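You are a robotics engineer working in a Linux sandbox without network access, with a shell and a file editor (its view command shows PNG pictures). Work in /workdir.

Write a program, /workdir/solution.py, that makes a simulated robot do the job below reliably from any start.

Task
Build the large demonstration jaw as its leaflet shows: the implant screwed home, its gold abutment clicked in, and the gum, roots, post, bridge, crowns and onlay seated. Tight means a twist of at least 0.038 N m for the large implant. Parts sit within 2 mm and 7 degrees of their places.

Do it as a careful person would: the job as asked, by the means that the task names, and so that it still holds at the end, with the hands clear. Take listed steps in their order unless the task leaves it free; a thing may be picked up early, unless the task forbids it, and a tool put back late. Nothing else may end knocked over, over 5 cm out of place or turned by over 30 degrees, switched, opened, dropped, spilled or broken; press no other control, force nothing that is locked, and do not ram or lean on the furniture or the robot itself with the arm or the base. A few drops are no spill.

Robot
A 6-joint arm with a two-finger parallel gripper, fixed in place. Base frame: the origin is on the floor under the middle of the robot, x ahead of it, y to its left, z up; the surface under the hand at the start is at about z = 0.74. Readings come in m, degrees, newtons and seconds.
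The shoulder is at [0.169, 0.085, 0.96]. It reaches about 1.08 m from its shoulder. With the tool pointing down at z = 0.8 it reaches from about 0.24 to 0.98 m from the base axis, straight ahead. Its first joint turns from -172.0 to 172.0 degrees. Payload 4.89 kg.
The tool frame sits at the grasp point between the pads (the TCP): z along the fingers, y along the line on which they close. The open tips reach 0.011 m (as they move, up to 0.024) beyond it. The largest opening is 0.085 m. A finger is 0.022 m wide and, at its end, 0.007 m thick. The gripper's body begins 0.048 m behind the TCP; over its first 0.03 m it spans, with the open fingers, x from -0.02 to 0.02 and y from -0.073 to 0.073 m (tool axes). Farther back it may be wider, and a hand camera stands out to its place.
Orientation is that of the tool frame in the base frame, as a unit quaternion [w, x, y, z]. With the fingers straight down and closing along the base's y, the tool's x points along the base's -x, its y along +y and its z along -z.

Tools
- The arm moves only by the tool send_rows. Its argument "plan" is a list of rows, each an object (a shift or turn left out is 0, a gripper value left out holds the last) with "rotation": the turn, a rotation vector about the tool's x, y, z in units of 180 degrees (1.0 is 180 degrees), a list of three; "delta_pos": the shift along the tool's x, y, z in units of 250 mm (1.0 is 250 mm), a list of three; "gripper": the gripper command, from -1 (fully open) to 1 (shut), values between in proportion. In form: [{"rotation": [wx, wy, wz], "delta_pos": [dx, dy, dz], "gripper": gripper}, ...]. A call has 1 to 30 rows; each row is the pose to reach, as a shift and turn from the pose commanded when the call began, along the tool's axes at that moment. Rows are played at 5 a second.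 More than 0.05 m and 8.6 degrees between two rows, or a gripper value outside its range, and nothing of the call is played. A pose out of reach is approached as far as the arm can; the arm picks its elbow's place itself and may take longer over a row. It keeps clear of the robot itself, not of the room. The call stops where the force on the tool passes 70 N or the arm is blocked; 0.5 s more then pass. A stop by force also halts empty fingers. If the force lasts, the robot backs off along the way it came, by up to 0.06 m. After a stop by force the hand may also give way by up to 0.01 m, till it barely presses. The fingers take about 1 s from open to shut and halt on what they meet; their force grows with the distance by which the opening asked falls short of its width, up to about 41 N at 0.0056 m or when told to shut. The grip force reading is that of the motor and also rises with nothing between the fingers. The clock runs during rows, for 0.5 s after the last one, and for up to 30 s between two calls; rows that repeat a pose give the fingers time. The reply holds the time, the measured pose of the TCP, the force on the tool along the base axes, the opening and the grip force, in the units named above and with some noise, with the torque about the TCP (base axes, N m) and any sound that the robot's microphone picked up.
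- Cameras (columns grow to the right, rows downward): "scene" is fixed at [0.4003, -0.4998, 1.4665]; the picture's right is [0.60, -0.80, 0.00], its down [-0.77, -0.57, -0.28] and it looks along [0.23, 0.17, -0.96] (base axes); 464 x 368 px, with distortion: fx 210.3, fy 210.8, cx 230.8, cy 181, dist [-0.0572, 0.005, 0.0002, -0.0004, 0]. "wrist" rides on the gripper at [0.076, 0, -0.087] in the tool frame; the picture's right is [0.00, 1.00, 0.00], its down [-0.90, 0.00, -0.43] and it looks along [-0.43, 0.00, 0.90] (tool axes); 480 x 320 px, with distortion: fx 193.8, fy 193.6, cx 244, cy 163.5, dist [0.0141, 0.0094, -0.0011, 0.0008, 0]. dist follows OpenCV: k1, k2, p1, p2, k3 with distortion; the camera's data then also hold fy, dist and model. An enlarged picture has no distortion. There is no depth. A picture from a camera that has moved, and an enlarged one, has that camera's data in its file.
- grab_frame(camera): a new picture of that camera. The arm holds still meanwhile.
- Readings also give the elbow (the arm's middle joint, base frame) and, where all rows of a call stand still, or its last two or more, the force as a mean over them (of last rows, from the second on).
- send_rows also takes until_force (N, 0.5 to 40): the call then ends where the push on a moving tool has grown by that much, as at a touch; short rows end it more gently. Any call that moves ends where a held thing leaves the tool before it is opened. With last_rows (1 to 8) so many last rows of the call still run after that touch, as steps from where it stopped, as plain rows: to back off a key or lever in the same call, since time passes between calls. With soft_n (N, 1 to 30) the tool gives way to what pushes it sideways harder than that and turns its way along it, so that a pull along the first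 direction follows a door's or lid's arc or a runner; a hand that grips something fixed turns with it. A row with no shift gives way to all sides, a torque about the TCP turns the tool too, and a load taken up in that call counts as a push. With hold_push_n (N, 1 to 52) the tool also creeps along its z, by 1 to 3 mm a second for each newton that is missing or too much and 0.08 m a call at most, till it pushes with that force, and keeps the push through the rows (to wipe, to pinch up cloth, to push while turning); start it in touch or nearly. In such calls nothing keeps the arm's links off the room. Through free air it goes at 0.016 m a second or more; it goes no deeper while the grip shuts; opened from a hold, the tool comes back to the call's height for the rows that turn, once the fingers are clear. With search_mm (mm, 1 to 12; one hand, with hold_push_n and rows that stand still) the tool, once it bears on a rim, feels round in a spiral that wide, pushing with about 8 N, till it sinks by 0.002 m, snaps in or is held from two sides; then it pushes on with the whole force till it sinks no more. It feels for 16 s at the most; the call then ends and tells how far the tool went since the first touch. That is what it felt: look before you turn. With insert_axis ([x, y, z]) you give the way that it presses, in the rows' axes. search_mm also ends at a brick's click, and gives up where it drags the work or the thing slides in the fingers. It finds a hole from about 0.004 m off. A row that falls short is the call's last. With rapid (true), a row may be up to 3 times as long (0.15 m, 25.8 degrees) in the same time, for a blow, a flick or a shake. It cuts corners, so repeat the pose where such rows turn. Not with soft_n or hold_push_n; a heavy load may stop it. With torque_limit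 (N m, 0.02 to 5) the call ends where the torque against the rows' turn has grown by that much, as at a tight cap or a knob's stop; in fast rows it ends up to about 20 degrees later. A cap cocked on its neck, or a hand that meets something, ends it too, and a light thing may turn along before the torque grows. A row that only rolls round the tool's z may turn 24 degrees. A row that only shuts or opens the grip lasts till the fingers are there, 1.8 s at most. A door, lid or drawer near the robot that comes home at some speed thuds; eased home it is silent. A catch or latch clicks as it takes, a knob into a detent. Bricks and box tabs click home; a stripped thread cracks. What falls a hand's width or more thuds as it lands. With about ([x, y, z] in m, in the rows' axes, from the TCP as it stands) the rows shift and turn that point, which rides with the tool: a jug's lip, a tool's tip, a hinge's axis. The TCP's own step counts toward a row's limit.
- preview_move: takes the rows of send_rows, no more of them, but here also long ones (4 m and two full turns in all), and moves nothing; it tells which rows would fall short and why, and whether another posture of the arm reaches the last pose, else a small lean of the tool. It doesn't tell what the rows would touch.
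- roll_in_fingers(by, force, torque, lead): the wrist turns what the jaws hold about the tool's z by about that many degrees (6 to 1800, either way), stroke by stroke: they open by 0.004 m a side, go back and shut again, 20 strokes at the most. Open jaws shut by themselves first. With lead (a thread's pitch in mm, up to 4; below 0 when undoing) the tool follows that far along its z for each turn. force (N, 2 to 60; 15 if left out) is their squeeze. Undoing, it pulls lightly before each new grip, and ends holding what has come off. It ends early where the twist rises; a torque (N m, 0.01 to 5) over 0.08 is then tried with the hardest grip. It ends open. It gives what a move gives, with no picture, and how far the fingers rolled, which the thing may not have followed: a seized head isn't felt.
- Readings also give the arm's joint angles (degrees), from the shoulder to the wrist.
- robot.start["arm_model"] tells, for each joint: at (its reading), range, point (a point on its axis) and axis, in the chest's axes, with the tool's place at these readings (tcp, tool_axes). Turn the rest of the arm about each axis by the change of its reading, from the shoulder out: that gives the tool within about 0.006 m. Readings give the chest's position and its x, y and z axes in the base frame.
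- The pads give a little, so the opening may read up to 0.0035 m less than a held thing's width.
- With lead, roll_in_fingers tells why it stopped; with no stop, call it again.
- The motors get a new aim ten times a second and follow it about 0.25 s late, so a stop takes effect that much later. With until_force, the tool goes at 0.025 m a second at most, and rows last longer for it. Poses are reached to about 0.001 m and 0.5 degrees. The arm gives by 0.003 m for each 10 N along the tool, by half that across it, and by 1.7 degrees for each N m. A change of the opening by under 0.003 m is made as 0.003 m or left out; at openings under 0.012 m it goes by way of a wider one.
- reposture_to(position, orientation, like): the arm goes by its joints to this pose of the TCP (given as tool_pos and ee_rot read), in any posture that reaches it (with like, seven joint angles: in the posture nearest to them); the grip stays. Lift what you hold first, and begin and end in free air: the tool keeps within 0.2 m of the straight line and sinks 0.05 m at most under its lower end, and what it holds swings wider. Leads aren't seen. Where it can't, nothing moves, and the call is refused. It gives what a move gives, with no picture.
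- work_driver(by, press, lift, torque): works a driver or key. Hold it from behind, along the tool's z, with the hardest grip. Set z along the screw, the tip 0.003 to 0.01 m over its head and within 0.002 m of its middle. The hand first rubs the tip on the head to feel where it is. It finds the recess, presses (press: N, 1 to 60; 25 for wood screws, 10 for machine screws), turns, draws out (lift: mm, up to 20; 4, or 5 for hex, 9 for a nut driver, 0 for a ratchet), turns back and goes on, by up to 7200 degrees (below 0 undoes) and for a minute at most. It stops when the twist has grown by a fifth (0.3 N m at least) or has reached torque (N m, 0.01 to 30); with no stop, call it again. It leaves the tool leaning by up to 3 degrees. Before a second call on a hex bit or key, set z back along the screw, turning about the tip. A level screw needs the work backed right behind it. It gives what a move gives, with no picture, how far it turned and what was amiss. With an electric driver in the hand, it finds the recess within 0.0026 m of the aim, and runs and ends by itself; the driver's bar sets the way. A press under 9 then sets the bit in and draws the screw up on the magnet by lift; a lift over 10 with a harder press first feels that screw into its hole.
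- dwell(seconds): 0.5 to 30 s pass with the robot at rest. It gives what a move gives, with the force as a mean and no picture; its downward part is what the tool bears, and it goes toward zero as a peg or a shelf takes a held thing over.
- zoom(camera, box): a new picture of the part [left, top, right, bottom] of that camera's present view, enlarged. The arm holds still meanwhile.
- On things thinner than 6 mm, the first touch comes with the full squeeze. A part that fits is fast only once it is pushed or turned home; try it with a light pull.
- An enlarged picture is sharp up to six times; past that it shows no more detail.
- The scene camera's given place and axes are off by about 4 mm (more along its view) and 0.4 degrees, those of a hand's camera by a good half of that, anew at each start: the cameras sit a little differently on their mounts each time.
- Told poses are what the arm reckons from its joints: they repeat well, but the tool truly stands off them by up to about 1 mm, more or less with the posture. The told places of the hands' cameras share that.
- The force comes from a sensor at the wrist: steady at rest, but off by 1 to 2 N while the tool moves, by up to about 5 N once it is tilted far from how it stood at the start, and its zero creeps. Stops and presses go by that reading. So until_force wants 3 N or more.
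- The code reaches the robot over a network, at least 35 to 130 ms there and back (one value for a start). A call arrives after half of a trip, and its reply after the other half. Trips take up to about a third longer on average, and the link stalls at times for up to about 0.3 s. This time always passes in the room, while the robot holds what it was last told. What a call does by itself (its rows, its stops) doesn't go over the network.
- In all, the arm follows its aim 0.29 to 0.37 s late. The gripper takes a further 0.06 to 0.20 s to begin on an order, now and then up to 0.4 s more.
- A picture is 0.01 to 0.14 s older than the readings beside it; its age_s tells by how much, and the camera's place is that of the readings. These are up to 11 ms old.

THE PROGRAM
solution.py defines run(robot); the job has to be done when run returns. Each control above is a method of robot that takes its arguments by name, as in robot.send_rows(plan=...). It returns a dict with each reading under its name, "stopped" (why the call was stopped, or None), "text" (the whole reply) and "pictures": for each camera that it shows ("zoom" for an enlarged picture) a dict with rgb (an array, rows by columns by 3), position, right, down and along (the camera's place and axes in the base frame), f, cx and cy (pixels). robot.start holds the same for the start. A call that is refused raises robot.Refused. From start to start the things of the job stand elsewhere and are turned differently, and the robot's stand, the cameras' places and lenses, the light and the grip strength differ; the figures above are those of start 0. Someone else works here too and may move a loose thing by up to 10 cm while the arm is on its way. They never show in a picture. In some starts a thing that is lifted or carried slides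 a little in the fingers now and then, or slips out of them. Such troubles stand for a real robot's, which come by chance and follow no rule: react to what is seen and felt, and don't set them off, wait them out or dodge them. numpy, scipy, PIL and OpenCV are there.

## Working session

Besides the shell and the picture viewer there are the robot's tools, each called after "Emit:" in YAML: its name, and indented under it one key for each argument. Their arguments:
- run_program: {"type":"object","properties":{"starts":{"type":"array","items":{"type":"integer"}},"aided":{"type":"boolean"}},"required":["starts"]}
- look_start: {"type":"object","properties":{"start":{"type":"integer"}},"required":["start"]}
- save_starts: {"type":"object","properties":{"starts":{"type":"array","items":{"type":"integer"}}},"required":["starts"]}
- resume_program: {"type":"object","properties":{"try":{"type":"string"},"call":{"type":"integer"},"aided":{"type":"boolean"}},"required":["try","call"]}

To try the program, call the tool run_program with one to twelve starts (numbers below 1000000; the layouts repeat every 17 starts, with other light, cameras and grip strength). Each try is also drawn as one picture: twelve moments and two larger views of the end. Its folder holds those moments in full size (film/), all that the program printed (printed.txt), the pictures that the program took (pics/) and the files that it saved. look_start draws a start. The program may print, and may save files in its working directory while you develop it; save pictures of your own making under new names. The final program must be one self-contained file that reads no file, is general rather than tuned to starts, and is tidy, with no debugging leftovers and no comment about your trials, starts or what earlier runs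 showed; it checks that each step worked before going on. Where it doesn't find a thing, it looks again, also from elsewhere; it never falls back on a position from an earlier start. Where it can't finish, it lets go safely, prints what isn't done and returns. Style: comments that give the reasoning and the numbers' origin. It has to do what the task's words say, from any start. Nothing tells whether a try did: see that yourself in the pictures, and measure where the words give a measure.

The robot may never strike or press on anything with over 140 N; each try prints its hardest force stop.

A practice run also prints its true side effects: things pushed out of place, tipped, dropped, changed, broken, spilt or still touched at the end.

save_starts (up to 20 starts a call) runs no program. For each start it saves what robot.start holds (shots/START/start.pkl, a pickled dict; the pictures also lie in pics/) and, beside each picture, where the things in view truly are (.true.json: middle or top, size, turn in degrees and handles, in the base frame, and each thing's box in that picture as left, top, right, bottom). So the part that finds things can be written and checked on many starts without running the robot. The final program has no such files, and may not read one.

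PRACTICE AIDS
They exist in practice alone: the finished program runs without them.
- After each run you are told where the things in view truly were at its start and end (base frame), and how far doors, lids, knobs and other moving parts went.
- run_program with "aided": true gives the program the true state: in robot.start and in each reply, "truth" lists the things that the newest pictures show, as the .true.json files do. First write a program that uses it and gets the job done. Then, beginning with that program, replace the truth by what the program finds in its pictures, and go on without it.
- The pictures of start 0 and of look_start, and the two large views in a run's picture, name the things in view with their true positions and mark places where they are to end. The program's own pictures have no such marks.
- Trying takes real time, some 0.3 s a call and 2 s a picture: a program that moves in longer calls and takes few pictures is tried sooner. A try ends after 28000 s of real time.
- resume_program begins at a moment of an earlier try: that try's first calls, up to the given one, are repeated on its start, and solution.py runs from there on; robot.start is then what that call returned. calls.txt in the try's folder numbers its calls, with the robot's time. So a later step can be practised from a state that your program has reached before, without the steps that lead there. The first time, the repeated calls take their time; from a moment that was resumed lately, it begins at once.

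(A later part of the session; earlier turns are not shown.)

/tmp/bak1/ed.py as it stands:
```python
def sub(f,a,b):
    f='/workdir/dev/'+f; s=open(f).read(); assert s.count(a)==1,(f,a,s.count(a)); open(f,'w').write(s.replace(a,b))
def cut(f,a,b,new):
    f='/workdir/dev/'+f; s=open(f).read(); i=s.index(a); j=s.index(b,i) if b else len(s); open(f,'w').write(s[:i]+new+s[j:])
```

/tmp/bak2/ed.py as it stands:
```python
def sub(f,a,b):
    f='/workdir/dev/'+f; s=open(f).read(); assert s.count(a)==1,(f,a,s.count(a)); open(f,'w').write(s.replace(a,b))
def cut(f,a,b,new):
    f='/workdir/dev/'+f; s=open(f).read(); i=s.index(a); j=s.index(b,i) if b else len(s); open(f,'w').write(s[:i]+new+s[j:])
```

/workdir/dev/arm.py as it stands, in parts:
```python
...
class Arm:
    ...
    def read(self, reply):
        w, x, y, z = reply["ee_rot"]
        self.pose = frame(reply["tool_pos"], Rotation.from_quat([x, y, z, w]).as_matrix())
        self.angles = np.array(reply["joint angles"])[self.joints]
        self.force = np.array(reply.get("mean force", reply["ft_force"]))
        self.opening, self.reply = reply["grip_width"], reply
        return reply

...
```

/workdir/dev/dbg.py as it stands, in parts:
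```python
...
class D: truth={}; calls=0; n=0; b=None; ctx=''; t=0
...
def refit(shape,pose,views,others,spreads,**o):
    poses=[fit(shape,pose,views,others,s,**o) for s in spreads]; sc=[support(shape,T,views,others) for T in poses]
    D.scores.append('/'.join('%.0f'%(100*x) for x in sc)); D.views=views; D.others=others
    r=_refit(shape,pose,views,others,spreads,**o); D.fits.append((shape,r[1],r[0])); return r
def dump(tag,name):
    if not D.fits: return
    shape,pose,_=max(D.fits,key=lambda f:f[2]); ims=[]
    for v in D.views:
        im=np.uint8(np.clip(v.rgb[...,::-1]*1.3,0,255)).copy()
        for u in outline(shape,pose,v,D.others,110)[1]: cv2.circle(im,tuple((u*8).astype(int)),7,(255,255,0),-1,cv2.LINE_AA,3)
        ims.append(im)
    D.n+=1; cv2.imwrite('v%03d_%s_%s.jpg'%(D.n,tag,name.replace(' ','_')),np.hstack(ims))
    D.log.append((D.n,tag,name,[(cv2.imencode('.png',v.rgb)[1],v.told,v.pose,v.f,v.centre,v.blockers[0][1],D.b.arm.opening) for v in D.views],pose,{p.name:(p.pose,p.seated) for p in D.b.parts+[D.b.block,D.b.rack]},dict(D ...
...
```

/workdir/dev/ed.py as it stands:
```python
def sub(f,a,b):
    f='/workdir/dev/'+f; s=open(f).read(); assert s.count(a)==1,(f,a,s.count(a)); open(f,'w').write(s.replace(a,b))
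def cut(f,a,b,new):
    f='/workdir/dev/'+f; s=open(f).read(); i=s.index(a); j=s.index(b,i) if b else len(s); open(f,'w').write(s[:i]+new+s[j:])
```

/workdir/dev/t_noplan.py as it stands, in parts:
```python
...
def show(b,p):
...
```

Emit:
run_program:
  starts: [39,40,41,43,45,46,49,53]
  aided: true

```text
start 39: the program ran to its end; ended at 968 s after 558 calls; force stops 0; side effects: none; picture: runs/029_start39/film.png
truly, at the start (base frame, m): demonstration jaw block middle [0.588, -0.41, 0.769], turned -95.0 degrees; gum strip middle [0.685, -0.425, 0.745], turned -90.0 degrees; hollow canine root middle [0.514, -0.438, 0.763], turned -88.0 degrees; premolar root middle [0.406, -0.212, 0.769], turned 175.0 degrees; molar root middle [0.454, -0.157, 0.769], turned 90.0 degrees; drilled molar middle [0.734, -0.506, 0.769], turned 126.0 degrees; molar onlay middle [0.47, -0.589, 0.779], turned -90.0 degrees; large bridge middle [0.694, -0.227, 0.753], turned -140.0 degrees; large pointed crown middle [0.624, -0.62, 0.756], turned -160.0 degrees; large implant crown middle [0.41, -0.581, 0.753], turned 171.0 degrees; large implant middle [0.385, -0.302, 0.747], turned -179.0 degrees; implant abutment middle [0.47, -0.496, 0.779], turned -90.0 degrees
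truly, at the end (base frame, m): demonstration jaw block middle [0.588, -0.41, 0.769], turned -95.0 degrees; gum strip middle [0.588, -0.41, 0.797], turned -95.0 degrees; molar onlay middle [0.582, -0.478, 0.823], turned -96.0 degrees; large bridge middle [0.587, -0.419, 0.82], turned -94.0 degrees; large pointed crown middle [0.594, -0.34, 0.822], turned -94.0 degrees; large implant crown middle [0.592, -0.364, 0.821], turned -95.0 degrees; large implant middle [0.592, -0.364, 0.786], turned 90.0 degrees; root rack middle [0.47, -0.425, 0.758], turned -90.0 degrees; label feeder middle [0.706, -0.095, 0.777], turned -90.0 degrees; blue mailer right inner wall middle [0.53, -0.037, 0.741], turned to 0.0 degrees (shut 90.0, open 0.0); blue mailer right wall top middle [0.53, -0.005, 0.741], turned to 0.0 degrees (shut 90.0, open 0.0); demonstration jaw leaflet middle [0.927, -0.348, 0.873], turned -101.0 degrees; blue mailer right outer wall middle [0.53, 0.027, 0.741], turned to -0.0 degrees (shut 90.0, open 0.0); blue mailer right back ear middle [0.617, 0.034, 0.741], turned to 0.0 degrees (shut 90.0, open 0.0); blue mailer right front ear middle [0.443, 0.034, 0.741], turned to -0.0 degrees (shut 90.0, open 0.0)
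truly, parts that move: blue mailer right outer wall turns from 90 (shut) to 0 (open) degrees: -0 at the start, -0 to -0 on the way, -0 at the end; blue mailer right wall top turns from 90 (shut) to 0 (open) degrees: 0 at the start, 0 to 0 on the way, 0 at the end; blue mailer right front ear turns from 90 (shut) to 0 (open) degrees: -0 at the start, -0 to -0 on the way, -0 at the end; blue mailer right inner wall turns from 90 (shut) to 0 (open) degrees: 0 at the start, 0 to 0 on the way, 0 at the end; blue mailer right back ear turns from 90 (shut) to 0 (open) degrees: 0 at the start, 0 to 0 on the way, 0 at the end; blue mailer right lid wing turns from 90 (shut) to 0 (open) degrees: 0 at the start, 0 to 0 on the way, 0 at the end; blue mailer front wall turns from 90 (shut) to 0 (open) degrees: 0 at the start, 0 to 0 on the way, 0 at the end; blue mailer back wall turns from 90 (shut) to 0 (open) degrees: -0 at the start, -0 to -0 on the way, -0 at the end

start 40: the program ran to its end; ended at 2896 s after 1425 calls; force stops 0; side effects: none; picture: runs/029_start40/film.png
truly, at the start (base frame, m): demonstration jaw block middle [0.63, -0.479, 0.769], turned -96.0 degrees; gum strip middle [0.735, -0.475, 0.745], turned -90.0 degrees; hollow canine root middle [0.574, -0.296, 0.763], turned 84.0 degrees; premolar root middle [0.752, -0.587, 0.769], turned -3.0 degrees; molar root middle [0.74, -0.337, 0.769], turned 19.0 degrees; drilled molar middle [0.635, -0.232, 0.769], turned 155.0 degrees; core post middle [0.51, -0.35, 0.776], turned -90.0 degrees; molar onlay middle [0.511, -0.632, 0.779], turned -90.0 degrees; large bridge middle [0.499, -0.18, 0.753], turned -89.0 degrees; large pointed crown middle [0.831, -0.502, 0.756],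 turned -120.0 degrees; large implant crown middle [0.795, -0.612, 0.753], turned 90.0 degrees; large implant middle [0.428, -0.339, 0.746], turned -148.0 degrees; implant abutment middle [0.511, -0.538, 0.779], turned -90.0 degrees; address label middle [0.722, -0.145, 0.815], turned -90.0 degrees; label feeder middle [0.756, -0.145, 0.777], turned -90.0 degrees; root rack middle [0.51, -0.467, 0.758], turned -90.0 degrees
truly, at the end (base frame, m): demonstration jaw block middle [0.631, -0.479, 0.769], turned -97.0 degrees; gum strip middle [0.631, -0.48, 0.797], turned -97.0 degrees; hollow canine root middle [0.64, -0.41, 0.784], turned -97.0 degrees; premolar root middle [0.633, -0.457, 0.79], turned -97.0 degrees; molar root middle [0.627, -0.515, 0.79], turned 83.0 degrees; drilled molar middle [0.622, -0.547, 0.79], turned -97.0 degrees; molar onlay middle [0.622, -0.547, 0.823], turned -99.0 degrees; large bridge middle [0.566, -0.453, 0.756], turned -76.0 degrees; large pointed crown middle [0.64, -0.41, 0.822], turned -96.0 degrees; large implant crown middle [0.583, -0.327, 0.75], turned -135.0 degrees; large implant middle [0.727, -0.291, 0.747], turned 85.0 degrees; implant abutment middle [0.636, -0.433, 0.795], turned -97.0 degrees; root rack middle [0.512, -0.468, 0.758], turned -90.0 degrees; address label middle [0.722, -0.145, 0.815], turned -90.0 degrees; label feeder middle [0.756, -0.145, 0.777], turned -90.0 degrees; demonstration jaw leaflet middle [0.975, -0.468, 0.873], turned -94.0 degrees
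truly, parts that move: blue mailer right outer wall turns from 90 (shut) to 0 (open) degrees: -0 at the start, -0 to -0 on the way, -0 at the end; blue mailer right wall top turns from 90 (shut) to 0 (open) degrees: 0 at the start, 0 to 0 on the way, 0 at the end; blue mailer right front ear turns from 90 (shut) to 0 (open) degrees: -0 at the start, -0 to -0 on the way, -0 at the end; blue mailer right inner wall turns from 90 (shut) to 0 (open) degrees: 0 at the start, 0 to 0 on the way, 0 at the end; blue mailer right back ear turns from 90 (shut) to 0 (open) degrees: 0 at the start, 0 to 0 on the way, 0 at the end; blue mailer front wall turns from 90 (shut) to 0 (open) degrees: 0 at the start, 0 to 0 on the way, 0 at the end; blue mailer right lid wing turns from 90 (shut) to 0 (open) degrees: 0 at the start, 0 to 0 on the way, 0 at the end; blue mailer tuck flap turns from 90 (shut) to 0 (open) degrees: -0 at the start, -0 to -0 on the way, -0 at the end

start 41: the program ran to its end; ended at 1445 s after 748 calls; force stops 0; side effects: none; picture: runs/029_start41/film.png
truly, at the start (base frame, m): demonstration jaw block middle [0.576, -0.44, 0.769], turned -88.0 degrees; gum strip middle [0.691, -0.418, 0.745], turned -89.0 degrees; hollow canine root middle [0.771, -0.42, 0.763], turned 167.0 degrees; premolar root middle [0.417, -0.486, 0.769], turned 53.0 degrees; molar root middle [0.415, -0.204, 0.769], turned -129.0 degrees; drilled molar middle [0.492, -0.186, 0.769], turned -152.0 degrees; molar onlay middle [0.481, -0.644, 0.779], turned -91.0 degrees; large bridge middle [0.587, -0.226, 0.753], turned 132.0 degrees; large pointed crown middle [0.757, -0.596, 0.756], turned 67.0 degrees; large implant crown middle [0.415,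 -0.667, 0.753], turned -161.0 degrees; large implant middle [0.695, -0.555, 0.747], turned 71.0 degrees; implant abutment middle [0.483, -0.551, 0.779], turned -91.0 degrees; root rack middle [0.485, -0.48, 0.758], turned -91.0 degrees
truly, at the end (base frame, m): demonstration jaw block middle [0.576, -0.44, 0.769], turned -88.0 degrees; gum strip middle [0.576, -0.44, 0.797], turned -88.0 degrees; molar onlay middle [0.578, -0.509, 0.823], turned -89.0 degrees; large bridge middle [0.576, -0.45, 0.82], turned -88.0 degrees; large pointed crown middle [0.573, -0.369, 0.822], turned -88.0 degrees; large implant crown middle [0.575, -0.394, 0.821], turned -89.0 degrees; large implant middle [0.574, -0.394, 0.786], turned 97.0 degrees; root rack middle [0.485, -0.48, 0.758], turned -91.0 degrees; address label middle [0.672, -0.145, 0.815], turned -90.0 degrees; label feeder middle [0.706, -0.145, 0.777], turned -90.0 degrees; blue mailer right inner wall middle [0.53, -0.087, 0.741], turned to 0.0 degrees (shut 90.0, open 0.0); blue mailer right outer wall middle [0.53, -0.023, 0.741], turned to -0.0 degrees (shut 90.0, open 0.0); blue mailer right front ear middle [0.443, -0.016, 0.741], turned to -0.0 degrees (shut 90.0, open 0.0)
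truly, parts that move: blue mailer right front ear turns from 90 (shut) to 0 (open) degrees: -0 at the start, -0 to -0 on the way, -0 at the end; blue mailer front wall turns from 90 (shut) to 0 (open) degrees: 0 at the start, 0 to 0 on the way, 0 at the end; blue mailer right outer wall turns from 90 (shut) to 0 (open) degrees: -0 at the start, -0 to -0 on the way, -0 at the end; blue mailer right wall top turns from 90 (shut) to 0 (open) degrees: 0 at the start, 0 to 0 on the way, 0 at the end; blue mailer right inner wall turns from 90 (shut) to 0 (open) degrees: 0 at the start, 0 to 0 on the way, 0 at the end; blue mailer right back ear turns from 90 (shut) to 0 (open) degrees: 0 at the start, 0 to 0 on the way, 0 at the end; blue mailer right lid wing turns from 90 (shut) to 0 (open) degrees: 0 at the start, 0 to 0 on the way, 0 at the end; blue mailer tuck flap turns from 90 (shut) to 0 (open) degrees: -0 at the start, -0 to -0 on the way, -0 at the end

start 43: the program ran to its end; ended at 3549 s after 1797 calls; force stops 0; side effects: none; picture: runs/029_start43/film.png
truly, at the start (base frame, m): demonstration jaw block middle [0.673, -0.387, 0.769], turned -84.0 degrees; gum strip middle [0.793, -0.359, 0.745], turned -89.0 degrees; hollow canine root middle [0.688, -0.068, 0.763], turned 10.0 degrees; premolar root middle [0.749, -0.569, 0.769], turned -50.0 degrees; molar root middle [0.511, -0.337, 0.769], turned 167.0 degrees; drilled molar middle [0.517, -0.137, 0.769], turned 143.0 degrees; molar onlay middle [0.57, -0.539, 0.779], turned -90.0 degrees; large bridge middle [0.663, -0.216, 0.753], turned -159.0 degrees; large pointed crown middle [0.847, -0.507, 0.756], turned -15.0 degrees; large implant crown middle [0.801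, -0.539, 0.753], turned 162.0 degrees; large implant middle [0.761, -0.162, 0.747], turned 141.0 degrees; implant abutment middle [0.57, -0.446, 0.779], turned -90.0 degrees; root rack middle [0.57, -0.375, 0.758], turned -90.0 degrees
truly, at the end (base frame, m): demonstration jaw block middle [0.672, -0.387, 0.769], turned -88.0 degrees; gum strip middle [0.672, -0.387, 0.797], turned -87.0 degrees; hollow canine root middle [0.669, -0.317, 0.784], turned -85.0 degrees; premolar root middle [0.671, -0.364, 0.79], turned 92.0 degrees; molar root middle [0.674, -0.422, 0.79], turned -87.0 degrees; drilled molar middle [0.675, -0.455, 0.79], turned -88.0 degrees; core post middle [0.528, -0.272, 0.745], turned 33.0 degrees; molar onlay middle [0.675, -0.455, 0.823], turned -90.0 degrees; large bridge middle [0.615, -0.348, 0.752], turned -92.0 degrees; large pointed crown middle [0.67, -0.317, 0.822], turned -85.0 degrees; large implant crown middle [0.67, -0.341, 0.821], turned -88.0 degrees; root rack middle [0.57, -0.376, 0.758], turned -90.0 degrees; label feeder middle [0.806, -0.045, 0.777], turned -90.0 degrees; blue mailer right inner wall middle [0.63, 0.013, 0.741], turned to 0.0 degrees (shut 90.0, open 0.0); demonstration jaw leaflet middle [0.99, -0.352, 0.873], turned -94.0 degrees; blue mailer right wall top middle [0.63, 0.045, 0.741], turned to 0.0 degrees (shut 90.0, open 0.0)
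truly, parts that move: blue mailer right front ear turns from 90 (shut) to 0 (open) degrees: -0 at the start, -0 to -0 on the way, -0 at the end; blue mailer right wall top turns from 90 (shut) to 0 (open) degrees: 0 at the start, 0 to 0 on the way, 0 at the end; blue mailer right inner wall turns from 90 (shut) to 0 (open) degrees: 0 at the start, 0 to 0 on the way, 0 at the end; blue mailer right outer wall turns from 90 (shut) to 0 (open) degrees: -0 at the start, -0 to -0 on the way, -0 at the end; blue mailer right lid wing turns from 90 (shut) to 0 (open) degrees: 0 at the start, 0 to 0 on the way, 0 at the end; blue mailer right back ear turns from 90 (shut) to 0 (open) degrees: 0 at the start, 0 to 0 on the way, 0 at the end; blue mailer front wall turns from 90 (shut) to 0 (open) degrees: 0 at the start, 0 to 0 on the way, 0 at the end; blue mailer lid turns from 90 (shut) to 0 (open) degrees: -0 at the start, -0 to -0 on the way, -0 at the end

start 45: the program ran to its end; ended at 1324 s after 746 calls; force stops 0; side effects: none; picture: runs/029_start45/film.png
truly, at the start (base frame, m): demonstration jaw block middle [0.597, -0.416, 0.769], turned -91.0 degrees; gum strip middle [0.697, -0.395, 0.745], turned -87.0 degrees; hollow canine root middle [0.734, -0.421, 0.751], turned 167.0 degrees; premolar root middle [0.413, -0.481, 0.769], turned -177.0 degrees; molar root middle [0.598, -0.192, 0.769], turned 91.0 degrees; drilled molar middle [0.594, -0.244, 0.769], turned 57.0 degrees; core post middle [0.51, -0.232, 0.776], turned -90.0 degrees; molar onlay middle [0.512, -0.514, 0.779], turned -90.0 degrees; large bridge middle [0.668, -0.209, 0.753], turned -84.0 degrees; large pointed crown middle [0.764, -0.437, 0.756],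 turned 134.0 degrees; large implant crown middle [0.425, -0.307, 0.753], turned 30.0 degrees; large implant middle [0.445, -0.538, 0.747], turned -161.0 degrees; implant abutment middle [0.511, -0.42, 0.779], turned -90.0 degrees; address label middle [0.672, -0.045, 0.815], turned -90.0 degrees; label feeder middle [0.706, -0.045, 0.777], turned -90.0 degrees; blue mailer right inner wall middle [0.53, 0.013, 0.741], turned to 0.0 degrees (shut 90.0, open 0.0)
truly, at the end (base frame, m): demonstration jaw block middle [0.596, -0.416, 0.769], turned -91.0 degrees; gum strip middle [0.596, -0.416, 0.797], turned -91.0 degrees; hollow canine root middle [0.598, -0.346, 0.784], turned -91.0 degrees; drilled molar middle [0.594, -0.484, 0.79], turned -91.0 degrees; core post middle [0.598, -0.346, 0.807], turned -91.0 degrees; molar onlay middle [0.594, -0.484, 0.823], turned -93.0 degrees; large bridge middle [0.595, -0.425, 0.82], turned -91.0 degrees; large pointed crown middle [0.665, -0.289, 0.75], turned -158.0 degrees; large implant crown middle [0.597, -0.37, 0.821], turned -92.0 degrees; large implant middle [0.597, -0.369, 0.786], turned 122.0 degrees; root rack middle [0.511, -0.35, 0.758], turned -90.0 degrees; address label middle [0.672, -0.045, 0.815], turned -90.0 degrees; label feeder middle [0.706, -0.045, 0.777], turned -90.0 degrees; demonstration jaw leaflet middle [0.914, -0.352, 0.873], turned -95.0 degrees; blue mailer right inner wall middle [0.53, 0.013, 0.741], turned to 0.0 degrees (shut 90.0, open 0.0)
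truly, parts that move: blue mailer right inner wall turns from 90 (shut) to 0 (open) degrees: 0 at the start, 0 to 0 on the way, 0 at the end; blue mailer right wall top turns from 90 (shut) to 0 (open) degrees: 0 at the start, 0 to 0 on the way, 0 at the end; blue mailer right front ear turns from 90 (shut) to 0 (open) degrees: -0 at the start, -0 to -0 on the way, -0 at the end; blue mailer right back ear turns from 90 (shut) to 0 (open) degrees: 0 at the start, 0 to 0 on the way, 0 at the end; blue mailer right lid wing turns from 90 (shut) to 0 (open) degrees: 0 at the start, 0 to 0 on the way, 0 at the end; blue mailer right outer wall turns from 90 (shut) to 0 (open) degrees: -0 at the start, -0 to -0 on the way, -0 at the end

start 46: the program ran to its end; ended at 3195 s after 1736 calls; force stops 0; side effects: dj crown implant on the floor; picture: runs/029_start46/film.png
truly, at the start (base frame, m): demonstration jaw block middle [0.518, -0.554, 0.769], turned -97.0 degrees; gum strip middle [0.633, -0.57, 0.745], turned -87.0 degrees; hollow canine root middle [0.469, -0.767, 0.763], turned -174.0 degrees; premolar root middle [0.372, -0.628, 0.769], turned -168.0 degrees; molar root middle [0.357, -0.71, 0.769], turned -2.0 degrees; drilled molar middle [0.42, -0.598, 0.774], turned -90.0 degrees; core post middle [0.42, -0.458, 0.776], turned -90.0 degrees; molar onlay middle [0.42, -0.739, 0.779], turned -90.0 degrees; large bridge middle [0.617, -0.382, 0.753], turned -33.0 degrees; large pointed crown middle [0.346, -0.479, 0.756], turned 99.0 degrees; large implant crown middle [0.356, -0.79, 0.753], turned 21.0 degrees; large implant middle [0.664, -0.753, 0.747], turned 35.0 degrees; implant abutment middle [0.42, -0.646, 0.779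], turned -90.0 degrees; root rack middle [0.42, -0.575, 0.758], turned -90.0 degrees; address label middle [0.622, -0.245, 0.815], turned -90.0 degrees; blue mailer right inner wall middle [0.48, -0.187, 0.741], turned to 0.0 degrees (shut 90.0, open 0.0)
truly, at the end (base frame, m): demonstration jaw block middle [0.518, -0.554, 0.769], turned -97.0 degrees; gum strip middle [0.518, -0.554, 0.797], turned -97.0 degrees; hollow canine root middle [0.461, -0.695, 0.746], turned 94.0 degrees; premolar root middle [0.52, -0.532, 0.79], turned 83.0 degrees; drilled molar middle [0.509, -0.622, 0.79], turned -97.0 degrees; molar onlay middle [0.51, -0.622, 0.823], turned -98.0 degrees; large bridge middle [0.516, -0.563, 0.82], turned -97.0 degrees; large pointed crown middle [0.524, -0.483, 0.813], turned -103.0 degrees; large implant crown middle [-0.555, -0.231, 0.01], turned 48.0 degrees; implant abutment middle [0.523, -0.508, 0.81], turned -97.0 degrees; root rack middle [0.42, -0.575, 0.758], turned -90.0 degrees; demonstration jaw leaflet middle [0.824, -0.553, 0.873], turned -92.0 degrees; blue mailer right inner wall middle [0.48, -0.187, 0.741], turned to 0.0 degrees (shut 90.0, open 0.0); blue mailer right wall top middle [0.48, -0.155, 0.741], turned to 0.0 degrees (shut 90.0, open 0.0)
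truly, parts that move: blue mailer right inner wall turns from 90 (shut) to 0 (open) degrees: 0 at the start, 0 to 0 on the way, 0 at the end; blue mailer right outer wall turns from 90 (shut) to 0 (open) degrees: -0 at the start, -0 to -0 on the way, -0 at the end; blue mailer right wall top turns from 90 (shut) to 0 (open) degrees: 0 at the start, 0 to 0 on the way, 0 at the end; blue mailer right front ear turns from 90 (shut) to 0 (open) degrees: -0 at the start, -0 to -0 on the way, -0 at the end; blue mailer right lid wing turns from 90 (shut) to 0 (open) degrees: 0 at the start, 0 to 0 on the way, 0 at the end; blue mailer front wall turns from 90 (shut) to 0 (open) degrees: 0 at the start, 0 to 0 on the way, 0 at the end; blue mailer right back ear turns from 90 (shut) to 0 (open) degrees: 0 at the start, 0 to 0 on the way, 0 at the end; blue mailer back wall turns from 90 (shut) to 0 (open) degrees: -0 at the start, -0 to -0 on the way, -0 at the end

start 49: the program ran to its end; ended at 2875 s after 1597 calls; force stops 0; side effects: none; picture: runs/029_start49/film.png
truly, at the start (base frame, m): demonstration jaw block middle [0.581, -0.514, 0.769], turned -91.0 degrees; gum strip middle [0.694, -0.594, 0.745], turned -102.0 degrees; hollow canine root middle [0.75, -0.427, 0.763], turned -164.0 degrees; premolar root middle [0.512, -0.555, 0.769], turned -161.0 degrees; molar root middle [0.413, -0.529, 0.769], turned -67.0 degrees; drilled molar middle [0.395, -0.637, 0.769], turned 62.0 degrees; core post middle [0.47, -0.408, 0.776], turned -90.0 degrees; molar onlay middle [0.47, -0.689, 0.779], turned -90.0 degrees; large bridge middle [0.457, -0.261, 0.753], turned -36.0 degrees; large pointed crown middle [0.54, -0.71, 0.756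], turned 106.0 degrees; large implant crown middle [0.453, -0.744, 0.753], turned -70.0 degrees; large implant middle [0.731, -0.575, 0.753], turned -7.0 degrees; implant abutment middle [0.47, -0.596, 0.779], turned -90.0 degrees; root rack middle [0.47, -0.525, 0.758], turned -90.0 degrees
truly, at the end (base frame, m): demonstration jaw block middle [0.609, -0.428, 0.769], turned -88.0 degrees; gum strip middle [0.61, -0.428, 0.797], turned -88.0 degrees; hollow canine root middle [0.607, -0.358, 0.784], turned 98.0 degrees; molar onlay middle [0.612, -0.496, 0.823], turned -88.0 degrees; large bridge middle [0.61, -0.437, 0.82], turned -88.0 degrees; large pointed crown middle [0.607, -0.358, 0.822], turned -71.0 degrees; large implant crown middle [0.608, -0.382, 0.821], turned -91.0 degrees; large implant middle [0.608, -0.382, 0.786], turned 125.0 degrees; address label middle [0.672, -0.195, 0.815], turned -90.0 degrees; label feeder middle [0.706, -0.195, 0.777], turned -90.0 degrees; blue mailer right inner wall middle [0.53, -0.137, 0.741], turned to 0.0 degrees (shut 90.0, open 0.0); root rack middle [0.47, -0.525, 0.758], turned -90.0 degrees; blue mailer right wall top middle [0.53, -0.105, 0.741], turned to 0.0 degrees (shut 90.0, open 0.0); blue mailer right outer wall middle [0.53, -0.073, 0.741], turned to -0.0 degrees (shut 90.0, open 0.0); blue mailer right front ear middle [0.443, -0.066, 0.741], turned to -0.0 degrees (shut 90.0, open 0.0); demonstration jaw leaflet middle [0.918, -0.441, 0.873], turned -88.0 degrees
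truly, parts that move: blue mailer right front ear turns from 90 (shut) to 0 (open) degrees: -0 at the start, -0 to -0 on the way, -0 at the end; blue mailer right outer wall turns from 90 (shut) to 0 (open) degrees: -0 at the start, -0 to -0 on the way, -0 at the end; blue mailer right wall top turns from 90 (shut) to 0 (open) degrees: 0 at the start, 0 to 0 on the way, 0 at the end; blue mailer right inner wall turns from 90 (shut) to 0 (open) degrees: 0 at the start, 0 to 0 on the way, 0 at the end; blue mailer right back ear turns from 90 (shut) to 0 (open) degrees: 0 at the start, 0 to 0 on the way, 0 at the end; blue mailer right lid wing turns from 90 (shut) to 0 (open) degrees: 0 at the start, 0 to 0 on the way, 0 at the end; blue mailer front wall turns from 90 (shut) to 0 (open) degrees: 0 at the start, 0 to 0 on the way, 0 at the end; blue mailer left front ear turns from 90 (shut) to 0 (open) degrees: -0 at the start, -0 to -0 on the way, -0 at the end

start 53: the program ran to its end; ended at 2508 s after 1203 calls; force stops 0; side effects: none; picture: runs/029_start53/film.png
truly, at the start (base frame, m): demonstration jaw block middle [0.33, 0.675, 0.769], turned -49.0 degrees; gum strip middle [0.401, 0.764, 0.745], turned -42.0 degrees; hollow canine root middle [0.217, 0.771, 0.763], turned -131.0 degrees; premolar root middle [0.554, 0.69, 0.769], turned 92.0 degrees; molar root middle [0.254, 0.902, 0.769], turned -119.0 degrees; drilled molar middle [0.331, 0.896, 0.769], turned -163.0 degrees; molar onlay middle [0.36, 0.516, 0.779], turned -45.0 degrees; large bridge middle [0.089, 0.857, 0.753], turned 115.0 degrees; large pointed crown middle [0.206, 0.585, 0.756], turned -41.0 degrees; large implant crown middle [0.499, 0.781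, 0.753], turned -17.0 degrees; large implant middle [0.438, 0.746, 0.753], turned 152.0 degrees; implant abutment middle [0.294, 0.583, 0.779], turned -45.0 degrees; root rack middle [0.244, 0.633, 0.758], turned -45.0 degrees
truly, at the end (base frame, m): demonstration jaw block middle [0.33, 0.674, 0.769], turned -48.0 degrees; gum strip middle [0.33, 0.674, 0.797], turned -49.0 degrees; hollow canine root middle [0.284, 0.727, 0.784], turned 132.0 degrees; premolar root middle [0.316, 0.691, 0.79], turned -43.0 degrees; molar onlay middle [0.376, 0.623, 0.823], turned -50.0 degrees; large bridge middle [0.337, 0.667, 0.82], turned -48.0 degrees; large pointed crown middle [0.284, 0.727, 0.822], turned -48.0 degrees; large implant crown middle [0.426, 0.707, 0.75], turned 146.0 degrees; large implant middle [0.3, 0.709, 0.786], turned 64.0 degrees; implant abutment middle [0.3, 0.709, 0.81], turned -52.0 degrees; root rack middle [0.244, 0.633, 0.758], turned -45.0 degrees; address label middle [0.153, 1.009, 0.815], turned -45.0 degrees; label feeder middle [0.177, 1.033, 0.777], turned -45.0 degrees; demonstration jaw leaflet middle [0.494, 0.99, 0.873], turned -47.0 degrees; blue mailer right inner wall middle [0.012, 0.95, 0.741], turned to 0.0 degrees (shut 90.0, open 0.0)
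truly, parts that move: blue mailer right inner wall turns from 90 (shut) to 0 (open) degrees: 0 at the start, 0 to 0 on the way, 0 at the end; blue mailer right front ear turns from 90 (shut) to 0 (open) degrees: -0 at the start, -0 to -0 on the way, -0 at the end; blue mailer right wall top turns from 90 (shut) to 0 (open) degrees: 0 at the start, 0 to 0 on the way, 0 at the end; blue mailer right outer wall turns from 90 (shut) to 0 (open) degrees: -0 at the start, -0 to -0 on the way, -0 at the end; blue mailer right back ear turns from 90 (shut) to 0 (open) degrees: 0 at the start, 0 to 0 on the way, 0 at the end; blue mailer right lid wing turns from 90 (shut) to 0 (open) degrees: 0 at the start, 0 to 0 on the way, 0 at the end
```

```bash
cd /workdir/runs; for d in 029_*; do echo "--- $d"; grep -E "DROP|LIES|FAILED|Error|Stopped|built" $d/printed.txt | cut -c1-130; grep -E "^[a-z ]+: " $d/printed.txt | sort | uniq -c | cut -c1-120; done
```

```text
--- 029_start39
   ## DROP gum from [ 6.4 97.2 71.7] w 0 call 142
   ## LIES gum [  6.3 107.2   4.6] tilt 0 found
The jaw is built.
      1 gum: it slipped out of the fingers
--- 029_start40
   ## DROP implant from [ -38.2 -134.2   69.9] w 0 call 94
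   ## FAILED implant (array([ -18.1, -120.2,   29. ]), 0)
   ## DROP premolar root from [ 62.  -63.  133.9] w 0 call 203
   ## LIES premolar root [ 60.8 -63.2  29. ] tilt 0 found
   ## LIES implant [ -20.4 -120.6   29. ] tilt 0 NOT FOUND
   ## DROP molar root from [ 35.5   0.4 154.8] w 0 call 283
   ## LIES molar root [35.8  0.5 50. ] tilt 0 found
   ## FAILED abutment (array([-46.9,  -0.6,  55. ]), 0)
   ## DROP bridge from [ 10.    0.6 139.5] w 0 call 720
   ## LIES bridge [-18.2 -67.6  16. ] tilt 79 found
   ## FAILED bridge (array([-18.1, -67.7,  16. ]), 79)
   ## DROP implant crown from [  4.2  75.9 143.6] w 0 call 1038
   ## LIES implant crown [ 64.9 105.1  10. ] tilt 113 found
   ## FAILED implant crown (array([-145.2,  -66.6,   10. ]), 113)
The jaw is built.
      4 abutment: the abutment is not where it was thought to be
      1 abutment: the arm was stopped on its way (it fell short)
      2 abutment: there is no way to take hold of it
      1 bridge: it was not found
      1 bridge: the arm was stopped on its way (the held thing left the tool)
      5 bridge: there is no way to take hold of it
      1 implant crown: the arm was stopped on its way (the held thing left the tool)
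      1 implant: it slipped out of the fingers
      1 molar root: the arm was stopped on its way (the held thing left the tool)
      1 premolar root: the arm was stopped on its way (the held thing left the tool)
--- 029_start41
   ## DROP drilled molar from [-256.1  -75.6  124.4] w 0 call 230
   ## LIES drilled molar [-233.   -62.9   14. ] tilt 82 found
   ## DROP pointed crown from [136.7 165.7 104.7] w 0 call 470
   ## LIES pointed crown [121.8  75.7  11. ] tilt 106 found
The jaw is built.
      1 bridge: the fingers did not close on the bridge
      1 drilled molar: it slipped out of the fingers
      1 pointed crown: the arm was stopped on its way (the held thing left the tool)
--- 029_start43
   ## DROP implant from [-61.1 -99.5  82.8] w 0 call 226
   ## LIES implant [ -42.  -101.    29.5] tilt 0 NOT FOUND
   ## DROP canine root from [-68.7   0.2 122. ] w 0 call 395
   ## LIES canine root [-69.5  -1.7  44.5] tilt 0 found
   ## DROP post from [-131.5  -99.3  110.8] w 0 call 841
   ## LIES post [-121.7 -149.5    5.5] tilt 94 NOT FOUND
   ## FAILED post (array([-123.7, -136.7,    5.5]), 94)
   ## DROP abutment from [  2.7 -53.4 129.3] w 0 call 1132
   ## LIES abutment [ 42.7 -67.4   7.5] tilt 104 found
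   ## DROP bridge from [-20.8  -0.6 141.9] w 0 call 1306
   ## LIES bridge [-39.9 -57.3  12.5] tilt 176 found
   ## FAILED bridge (array([-39.5, -57. ,  12.5]), 176)
   ## DROP pointed crown from [-31.3 129.2  53.4] w 0 call 1573
   ## LIES pointed crown [-21.7 135.1  16.5] tilt 0 found
The jaw is built.
      1 abutment: the arm was stopped on its way (the held thing left the tool)
      1 abutment: the fingers met something beside the abutment
      2 bridge: it was not found
      1 bridge: the arm was stopped on its way (the held thing left the tool)
      1 bridge: the bridge is not where it was thought to be
      3 bridge: there is no way to take hold of it
      1 canine root: it slipped out of the fingers
      2 drilled molar: the fingers did not close on the drilled molar
      1 implant: it slipped out of the fingers
      1 implant: the block has moved
      3 implant: the implant is not where it was thought to be
      1 molar root: the drilled molar has moved
      1 molar root: the molar root is not where it was thought to be
      2 onlay: there is no way to take hold of it
      1 pointed crown: it slipped out of the fingers
      1 post: it slipped out of the fingers
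      2 post: the fingers did not close on the post
      1 post: the post is not where it was thought to be
      3 post: there is no way to take hold of it
      1 premolar root: the fingers did not close on the premolar root
      1 premolar root: the fingers met something beside the premolar root
--- 029_start45
   ## DROP pointed crown from [-72.8  78.6 124.2] w 0 call 416
   ## LIES pointed crown [-127.4   66.9   11. ] tilt 105 NOT FOUND
   ## FAILED pointed crown (array([-127.3,   66.9,   11. ]), 105)
The jaw is built.
      1 pointed crown: the arm was stopped on its way (the held thing left the tool)
      1 pointed crown: the pointed crown is not where it was thought to be
      5 pointed crown: there is no way to take hold of it
--- 029_start46
   ## FAILED canine root (array([146.7, -38.4,   6.7]), 82)
   ## FAILED post (array([-70.5,   1.2,  34.7]), 0)
   ## DROP abutment from [-45.6  -0.   96. ] w 11 call 849
   ## DROP pointed crown from [-69.5   1.4 111.6] w 0 call 947
   ## LIES pointed crown [-71.7  -4.8  70.7] tilt 63 NOT FOUND
   ## LIES abutment [-46.1   0.4  70.7] tilt 0 found
   ## FAILED pointed crown (array([-70.4,  -1.7,  73.7]), 25)
   ## DROP implant crown from [ 253.8 -132.1  135.6] w 0 call 1436
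   ## LIES implant crown [ -190.9 -1103.3  -729.3] tilt 113 NOT FOUND
   ## FAILED implant crown (array([ -187.5, -1104.2,  -729.3]), 113)
The jaw is built.
      1 canine root: the arm was stopped on its way (stopped in row 5: the held thing left the tool; the commanded pose 
      6 canine root: there is no way to take hold of it
      1 gum: it slipped out of the fingers
      1 implant crown: the arm was stopped on its way (the held thing left the tool)
      1 implant crown: the fingers did not close on the implant crown
      5 implant crown: there is no way to take hold of it
      2 pointed crown: it slipped out of the fingers
      1 pointed crown: the pointed crown could not be put down
      4 pointed crown: there is no way to take hold of it
      7 post: there is no way to take hold of it
--- 029_start49
   ## DROP implant from [  57.4 -149.1  119.2] w 0 call 298
   ## LIES implant [  69.1 -142.2   29.4] tilt 0 found
   ## DROP canine root from [  2.7 141.2 104.7] w 0 call 412
   ## LIES canine root [  2.6 140.5  23.4] tilt 0 NOT FOUND
   ## DROP molar root from [36.3 -1.  87.4] w 26 call 611
   ## LIES molar root [35.3  0.1 50.4] tilt 0 found
   ## DROP drilled molar from [ 180.9 -185.2  147.6] w 0 call 894
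   ## LIES drilled molar [ 239.5 -207.5   12.4] tilt 81 found
   ## DROP abutment from [-45.    1.2 109.6] w 0 call 1050
   ## LIES abutment [-46.7  -0.5  70.4] tilt 0 NOT FOUND
   ## FAILED abutment (array([-46.7,  -0.6,  70.4]), 0)
   ## DROP pointed crown from [-69.2   1.4 115.7] w 10 call 1432
   ## FAILED pointed crown (array([-70.6,  -0.2,  82.4]), 1)
   ## DROP implant crown from [-46.6   1.7 136. ] w 0 call 1461
   ## LIES implant crown [-46.7  -0.7  81.4] tilt 0 found
   ## LIES pointed crown [-70.7  -0.9  82.4] tilt 0 NOT FOUND
The jaw is built.
      1 abutment: it slipped out of the fingers
      3 abutment: it was not found
      1 abutment: the abutment is not where it was thought to be
      2 abutment: there is no way to take hold of it
      1 canine root: it slipped out of the fingers
      2 canine root: there is no way to take hold of it
      1 drilled molar: the arm was stopped on its way (the held thing left the tool)
      1 implant crown: it slipped out of the fingers
      1 implant: the arm was stopped on its way (the held thing left the tool)
      3 implant: the block has moved
      2 implant: the implant is not where it was thought to be
      6 molar root: there is no way to take hold of it
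      1 pointed crown: it slipped out of the fingers
--- 029_start53
   ## DROP premolar root from [-22.7  -0.1 125.5] w 0 call 183
   ## LIES premolar root [-22.8   0.4  50.6] tilt 0 found
   ## DROP abutment from [-45.9  -0.2 123.8] w 0 call 380
   ## LIES abutment [-46.7   0.4  70.6] tilt 0 NOT FOUND
ValueError: need at least one array to concatenate
ValueError: need at least one array to concatenate
ValueError: need at least one array to concatenate
ValueError: need at least one array to concatenate
   ## FAILED abutment (array([-46.8,   0.4,  70.6]), 0)
   ## DROP pointed crown from [ 13.5 113.4  39.6] w 18 call 670
   ## LIES pointed crown [ -17.9 -130.3   16.6] tilt 0 found
   ## DROP implant crown from [ 24.7 143.8 106.2] w 0 call 823
   ## LIES implant crown [ 15.  175.2  10.6] tilt 113 found
   ## FAILED implant crown (array([37.9, 93.7, 10.6]), 113)
The jaw is built.
      4     try: after(s,before,r,*a)
      4     try: r=old(s,*a,**k); return r
      1 abutment: it slipped out of the fingers
      4 abutment: the abutment is not where it was thought to be
      2 abutment: there is no way to take hold of it
      1 implant crown: the arm was stopped on its way (the held thing left the tool)
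      1 pointed crown: the pointed crown could not be put down
      1 premolar root: it slipped out of the fingers
```

```bash
cd /workdir/runs; sed -n 1,22p 029_start40/printed.txt | cut -c1-220; echo; grep -n -B2 -A22 "DROP implant from" 029_start43/printed.txt | cut -c1-220; ls 029_start40/sweep* | wc -l
```

```text
  glance block ['80'] [ 0.1 -0.1  0. ] 0.02
survey 50 #1 mount [-0.5  2.2 -0.6] []
 inspect implant ['71/71', '72/72', '71/72'] [-116.6 -216.3    6.6] err [-0.5 -0.5  0.6] yaw 112 tilt 82/82 call 57
  plan implant (array([-193.8,   29.1,    5.1]), '85') 1s
  glance implant ['73'] [-0.2  0.1  0. ] 0.21
  hold 14.8 of 14.8 lean 0 call 63
  in hand ['79/79', '17', '36', '30', '24', '37', '32', '41', '38', '35', '46', '40', '21', '80', '38', '21', '74', '37', '14', '53', '37', '16', '31', '27', '19', '31', '26', '30'] [0.  0.  0.1] [-0.  -0.1 -0.2] err [ 0
  lower True [0.2 0.2 0.2] short 0.0 [ 1.  -0.6  0.6] call 70
 inspect implant ['63/63', '63/63', '63/63'] [-174.9   18.5    7.1] err [0.2 0.3 0.1] yaw 106 tilt 84/85 call 79
  plan implant (array([ -21.5, -122.3,    7.9]), '0') 0s
  glance implant ['45'] [-0.4 -0.3 -0. ] 0.38
  hold 14.8 of 14.8 lean 35 call 85
  glance rack ['56'] [-0. -0. -0.] 0.02
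  in hand ['63/64', '27', '30', '36', '32', '29', '36', '43', '31', '33', '55', '29', '27', '65', '24', '23', '65', '33', '26', '47', '32', '26', '38', '32', '24', '34', '34', '27'] [0.  0.2 0.4] [-0.3  0.7  0.3] err [-0
   ## DROP implant from [ -38.2 -134.2   69.9] w 0 call 94
  lower None [-1.2  0.3 13. ] short 7.9 [ 0.7  0.2 -0.1] call 102
implant: it slipped out of the fingers
   ## 103 send_rows stopped in row 2: the held thing left the tool; the commanded pose is now the measured one [] []
== implant False call 103 t 195 real 291
   ## FAILED implant (array([ -18.1, -120.2,   29. ]), 0)
 inspect gum ['71/71', '36/37'] [-15.8 104.    5. ] err [-0.5 -0.3 -0. ] yaw -0 tilt 0/0 call 109
 inspect premolar root ['61/61'] [ 93.2 133.5  29.4] err [-0.3  0.1  0.4] yaw -179 tilt 0/0 call 115

22-  glance rack ['78'] [-0.1  0.2 -0. ] 0.03
23-  in hand ['67/66', '21', '35', '36', '31', '38', '40', '43', '41', '39', '56', '35', '29', '67', '31', '27', '67', '28', '28', '52', '28', '29', '42', '33', '27', '39', '28', '28'] [0.8 0.1 0.6] [-0.2  1.2  0.3] err 
24:   ## DROP implant from [-61.1 -99.5  82.8] w 0 call 226
25-  lower None [-1.3  0.2 16.6] short 12.8 [ 1.4  1.4 -0.4] call 232
26-implant: it slipped out of the fingers
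27-survey 269 #5 mount [ 0.5 -4.1 -7.9] [('implant', 'err [222.8  31.3 -16.3] yaw 123 tilt 0/61'), ('molar root', 'err [  6.6 199.7  -1.1] yaw 68 tilt 0/179')]
28-   ## LIES implant [ -42.  -101.    29.5] tilt 0 NOT FOUND
29- inspect implant ['24/23', '31/31', '30/31', '30/28', '30/28'] LOST
30-implant: the implant is not where it was thought to be
31-survey 312 #6 mount [ 0.5 -4.1 -7.9] []
32- inspect implant ['57/58', '61/60', '41/43'] [-43.7 -99.9  29.8] err [0.6 0.7 0.3] yaw -60 tilt 0/3 call 318
33-  glance implant ['72'] [0.3 0.6 0. ] 0.02
34-  hold 14.8 of 14.8 lean 3 call 323
35-  glance block ['56'] [-1.6 -0.9  0. ] 0.03
36-  in hand ['83/83', '26', '23', '23', '25', '27', '21', '36', '27', '25', '82', '39', '34', '83', '40', '23', '45', '39', '19', '37', '41', '22', '32', '25', '27', '24', '28', '26'] [ 0.1 -0.2  0.1] [ 0.7 -1.3 -0. ] e
37-  lower True [-0.4 -0.4  6.2] short 0.0 [-0.8 -0.6  0.3] call 331
38-  sight block ['57'] [-0.5  0.1  0. ]
39-   ## 334 roll_in_fingers the twist at the wrist rose to the torque asked for [] []
40-   ## 337 send_rows stopped in row 6: the torque grew by the amount asked; the commanded pose is now the measured one [] []
41- inspect implant ['62/62'] seat [-0.3 -0.5  0.2] 0.8 err [-0.4  0.5 -0.8] yaw -62 tilt 0/1 call 346
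42-== implant True call 346 t 648 real 3510
43- inspect gum ['61/61', '27/30'] [-15.6 122.3   4.6] err [-0.1  0.6 -0.9] yaw 0 tilt 0/1 call 352
44-  glance gum ['71'] [-0.3  0.2  0. ] 0.18
45-  hold 46.0 of 45.2 lean 1 call 357
46-  glance block ['70'] [-0.8  0.2 -0. ] 0.65
15
```

```bash
cd /workdir/runs; grep -A40 "DROP abutment" 029_start53/printed.txt | grep -v "^    " | cut -c1-220 | head -40; sed -n 92,100p 029_start40/replies.txt | cut -c1-200
```

```text
   ## DROP abutment from [-45.9  -0.2 123.8] w 0 call 380
   ## 384 send_rows stopped in row 4: the force on the tool changed by as much as was asked; the commanded pose now lies on the row's line, as far along as the tool got ['heard: snap'] []
  lower None [-0.1  0.5  9.7] short 0.0 [0.9 0.  0.9] call 385
abutment: it slipped out of the fingers
survey 422 #3 mount [ 2.5 -3.7  3.3] [('abutment', 'err [ 42.9 -87.5 -63.9] yaw 95 tilt 0/104')]
   ## LIES abutment [-46.7   0.4  70.6] tilt 0 NOT FOUND
 inspect abutment ['56/34', '27/33', '29/27', '23/23', '23/24', '44/41', '42/45', '36/29', '43/47', '37/37', '40/42'] [ 47.  -24.4   6.1] err [ 43.2 -86.8 -64.5] yaw 95 tilt 0/104 call 429
  plan abutment None 3s
abutment: there is no way to take hold of it
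survey 466 #4 mount [ 2.5 -3.7  3.3] [('abutment', 'err [-546.   573.5  -62.6] yaw -64 tilt 0/58')]
 inspect abutment ['0/0'] LOST
Traceback (most recent call last):
  File "solution.py", line 1852, in new
  File "solution.py", line 1309, in inspect
<run_path>.Trouble: the abutment is not where it was thought to be

During handling of the above exception, another exception occurred:

Traceback (most recent call last):
  File "solution.py", line 1854, in new
  File "solution.py", line 1861, in a_inspect
  File "solution.py", line 1846, in dump
ValueError: need at least one array to concatenate
abutment: the abutment is not where it was thought to be
survey 503 #5 mount [ 2.5 -3.7  3.3] [('abutment', 'err [ 81.9 482.7 -63.9] yaw 175 tilt 0/104')]
 inspect abutment ['0/0'] LOST
Traceback (most recent call last):
  File "solution.py", line 1852, in new
149 send_rows 4 {'until_force': 4} [ 629.2 -479.9  873.8] F [0.8, -0.5, -1.0] M [0.09, 0.13, 0.0] w 46.0 
150 send_rows 17 {'until_force': 4} [ 629.5 -479.8  815.7] F [0.8, -0.7, 0.0] M [0.12, 0.12, 0.0] w 46.0 stopped in row 17: the force on the tool
152 send_rows 3 {} [ 629.5 -479.8  815.8] F [0.4, -0.4, 0.0] M [0.07, 0.06, 0.01] w 56.2 
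153 send_rows 2 {} [ 629.5 -479.8  835.6] F [1.0, -0.7, 0.3] M [0.12, 0.15, -0.03] w 56.2 
154 send_rows 3 {} [ 621.4 -554.   856.7] F [0.8, -0.1, 0.1] M [0.04, 0.13, -0.01] w 85.1 
156 send_rows 5 {} [ 535.  -509.2  856.1] F [1.0, -0.3, -0.3] M [0.06, 0.16, 0.0] w 85.1 
158 send_rows 4 {} [ 632.8 -449.4  856.7] F [0.9, -0.2, -0.3] M [0.03, 0.12, -0.02] w 85.1 
160 send_rows 5 {} [ 566.8 -372.3  825.4] F [0.7, -0.8, 0.2] M [0.13, 0.12, 0.0] w 85.1 
162 send_rows 4 {} [ 480.8 -327.3  823.5] F [1.3, -0.6, 0.0] M [0.1, 0.2, -0.01] w 85.1 
```

```bash
cd /workdir/dev; python3 - <<'EOF'
exec(open('/workdir/dev/ed.py').read())
sub('dbg.py',"D.scores.append('/'.join('%.0f'%(100*x) for x in sc)); D.views","D.scores+=['/'.join('%.0f'%(100*x) for x in sc)]*(len(spreads)>1 or 'axes' not in o); D.views")
sub('dbg.py',"    if not D.fits: return\n","    if not D.fits or not D.views: return\n")
EOF
cat > show.sh <<'EOF'
#!/bin/bash
# show.sh run pattern lines
grep -A${3:-30} -m1 -- "$2" /workdir/runs/$1/printed.txt | grep -v -E "^    |^Trace|^$|^During|File|glance block" | sed -E "s/\[('[0-9\/]+'(, )?){3,}\]/[..]/; s/; the commanded pose.*//" | cut -c1-${4:-170}
EOF
chmod +x show.sh; ./show.sh 029_start53 "DROP implant crown" 34; echo; ./show.sh 029_start45 "DROP pointed" 16
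```

```text
   ## DROP implant crown from [ 24.7 143.8 106.2] w 0 call 823
implant crown: the arm was stopped on its way (the held thing left the tool)
survey 860 #10 mount [ 2.5 -3.7  3.3] [('abutment', 'MISSING')]
   ## LIES implant crown [ 15.  175.2  10.6] tilt 113 found
 inspect implant crown [..] [ 15.  175.5   9. ] err [ 0.3  0.2 -1.6] yaw 5 tilt 113/113 call 866
  plan implant crown (array([52.5, 98.7, 15.9]), '113') 39s
  glance implant crown ['84'] [-0. -0. -0.] 0.06
  hold 26.7 of 27.2 lean 0 call 872
  in hand [..] [-0.4  0.3 -0.2] [-0.1 -0.   0.1] err [-0.8 -0.4 -1.4] yaw 6 tilt 113/113
  lower True [-1.5  0.3  0.1] short 0.0 [ 0.5 -0.2  2.2] call 878
 inspect implant crown [..] [40.9 95.3  9.5] err [ 0.1 -1.2 -1.1] yaw 4 tilt 113/113 call 887
  plan implant crown (array([52.5, 98.7, 15.8]), '113') 28s
  glance implant crown ['65'] [ 0.3  0.4 -0. ] 0.12
  hold 26.7 of 27.2 lean 0 call 893
  in hand [..] [-0.1  0.2  0.1] [ 0.1  0.1 -0.3] err [-0.2 -0.8 -1. ] yaw 5 tilt 113/113
  lower True [-0.8 -0.5  0.7] short 0.0 [-0.4 -0.8  2.3] call 899
 inspect implant crown [..] [40.4 94.2  9.6] err [ 0.1 -0.6 -1. ] yaw 4 tilt 113/113 call 908
  plan implant crown (array([52.6, 98.6, 15.7]), '113') 27s
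  glance implant crown ['67'] [ 0.3 -0.2 -0. ] 0.07
  hold 26.7 of 27.2 lean 0 call 913
  in hand [..] [-0.1  0.2  0.5] [ 0.1  0.1 -0.3] err [ 0.5 -0.4 -1.9] yaw 3 tilt 113/112
  lower True [-1.6  0.4  0.2] short 0.0 [-0.5 -0.1  1.3] call 919
 inspect implant crown [..] [40.3 95.   9.3] err [-0.5 -1.  -1.2] yaw 4 tilt 113/113 call 928
  plan implant crown (array([52.6, 98.5, 15.8]), '113') 28s
  glance implant crown ['65'] [ 0.2 -0.  -0. ] 0.02
  hold 26.7 of 27.2 lean 0 call 933
  in hand [..] [0.  0.2 0.1] [ 0.1 -0.  -0.2] err [ 0.2 -0.7 -1.5] yaw 4 tilt 113/113
  lower True [-0.9 -0.4  1.1] short 0.0 [ 0.3 -0.4  1.6] call 939
 inspect implant crown [..] [39.9 94.1  9.5] err [-0.4 -0.3 -1.1] yaw -1 tilt 113/113 call 948
  plan implant crown (array([53.5, 99. , 11.7]), '96') 28s
  glance implant crown ['64'] [ 0.2 -0.  -0. ] 0.20
  hold 26.7 of 27.2 lean 0 call 953
  in hand [..] [0.  0.4 0.1] [ 0.   0.1 -0.1] err [-0.2 -0.3 -1.3] yaw -4 tilt 96/95
  lower True [ 2.1  0.1 -0.5] short 1.6 [-1.2  0.   0.4] call 959
 inspect implant crown [..] [38.1 93.5  9.5] err [-0.  -0.3 -1.1] yaw 4 tilt 113/113 call 968

   ## DROP pointed crown from [-72.8  78.6 124.2] w 0 call 416
pointed crown: the arm was stopped on its way (the held thing left the tool)
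survey 453 #2 mount [-2.2 -0.1 -8.3] [('pointed crown', 'err [-139.4  -58.9    4.4] yaw -64 tilt 105/0')]
   ## LIES pointed crown [-127.4   66.9   11. ] tilt 105 NOT FOUND
 inspect pointed crown [..] [-76.4 -73.7  10.5] err [-141.5  -48.3   -0.5] yaw -116 tilt 105/95 call 459
  plan pointed crown None 4s
pointed crown: there is no way to take hold of it
survey 496 #3 mount [-2.2 -0.1 -8.3] [('pointed crown', 'err [-137.7 -121.7    4.4] yaw -59 tilt 105/0'), ('implant crown', 'err [101.7 -19.3  -0.5] yaw -31 tilt 0/0')]
 inspect pointed crown [..] [ 12.1 -69.   17.9] err [-138.5 -136.8    6.9] yaw 104 tilt 105/62 call 502
  plan pointed crown None 4s
pointed crown: there is no way to take hold of it
survey 539 #4 mount [-2.2 -0.1 -8.3] [('pointed crown', 'err [-12.4 286.8   4.4] yaw 28 tilt 105/0')]
 inspect pointed crown [..] LOST
pointed crown: the pointed crown is not where it was thought to be
survey 584 #5 mount [-2.2 -0.1 -8.3] [('pointed crown', 'err [-138.7   -6.     4.4] yaw 128 tilt 105/0')]
 inspect pointed crown [..] [-111.1  -75.3   10.4] err [-142.2  -13.3   -0.6] yaw -107 tilt 105/94 call 590
  plan pointed crown None 3s
```

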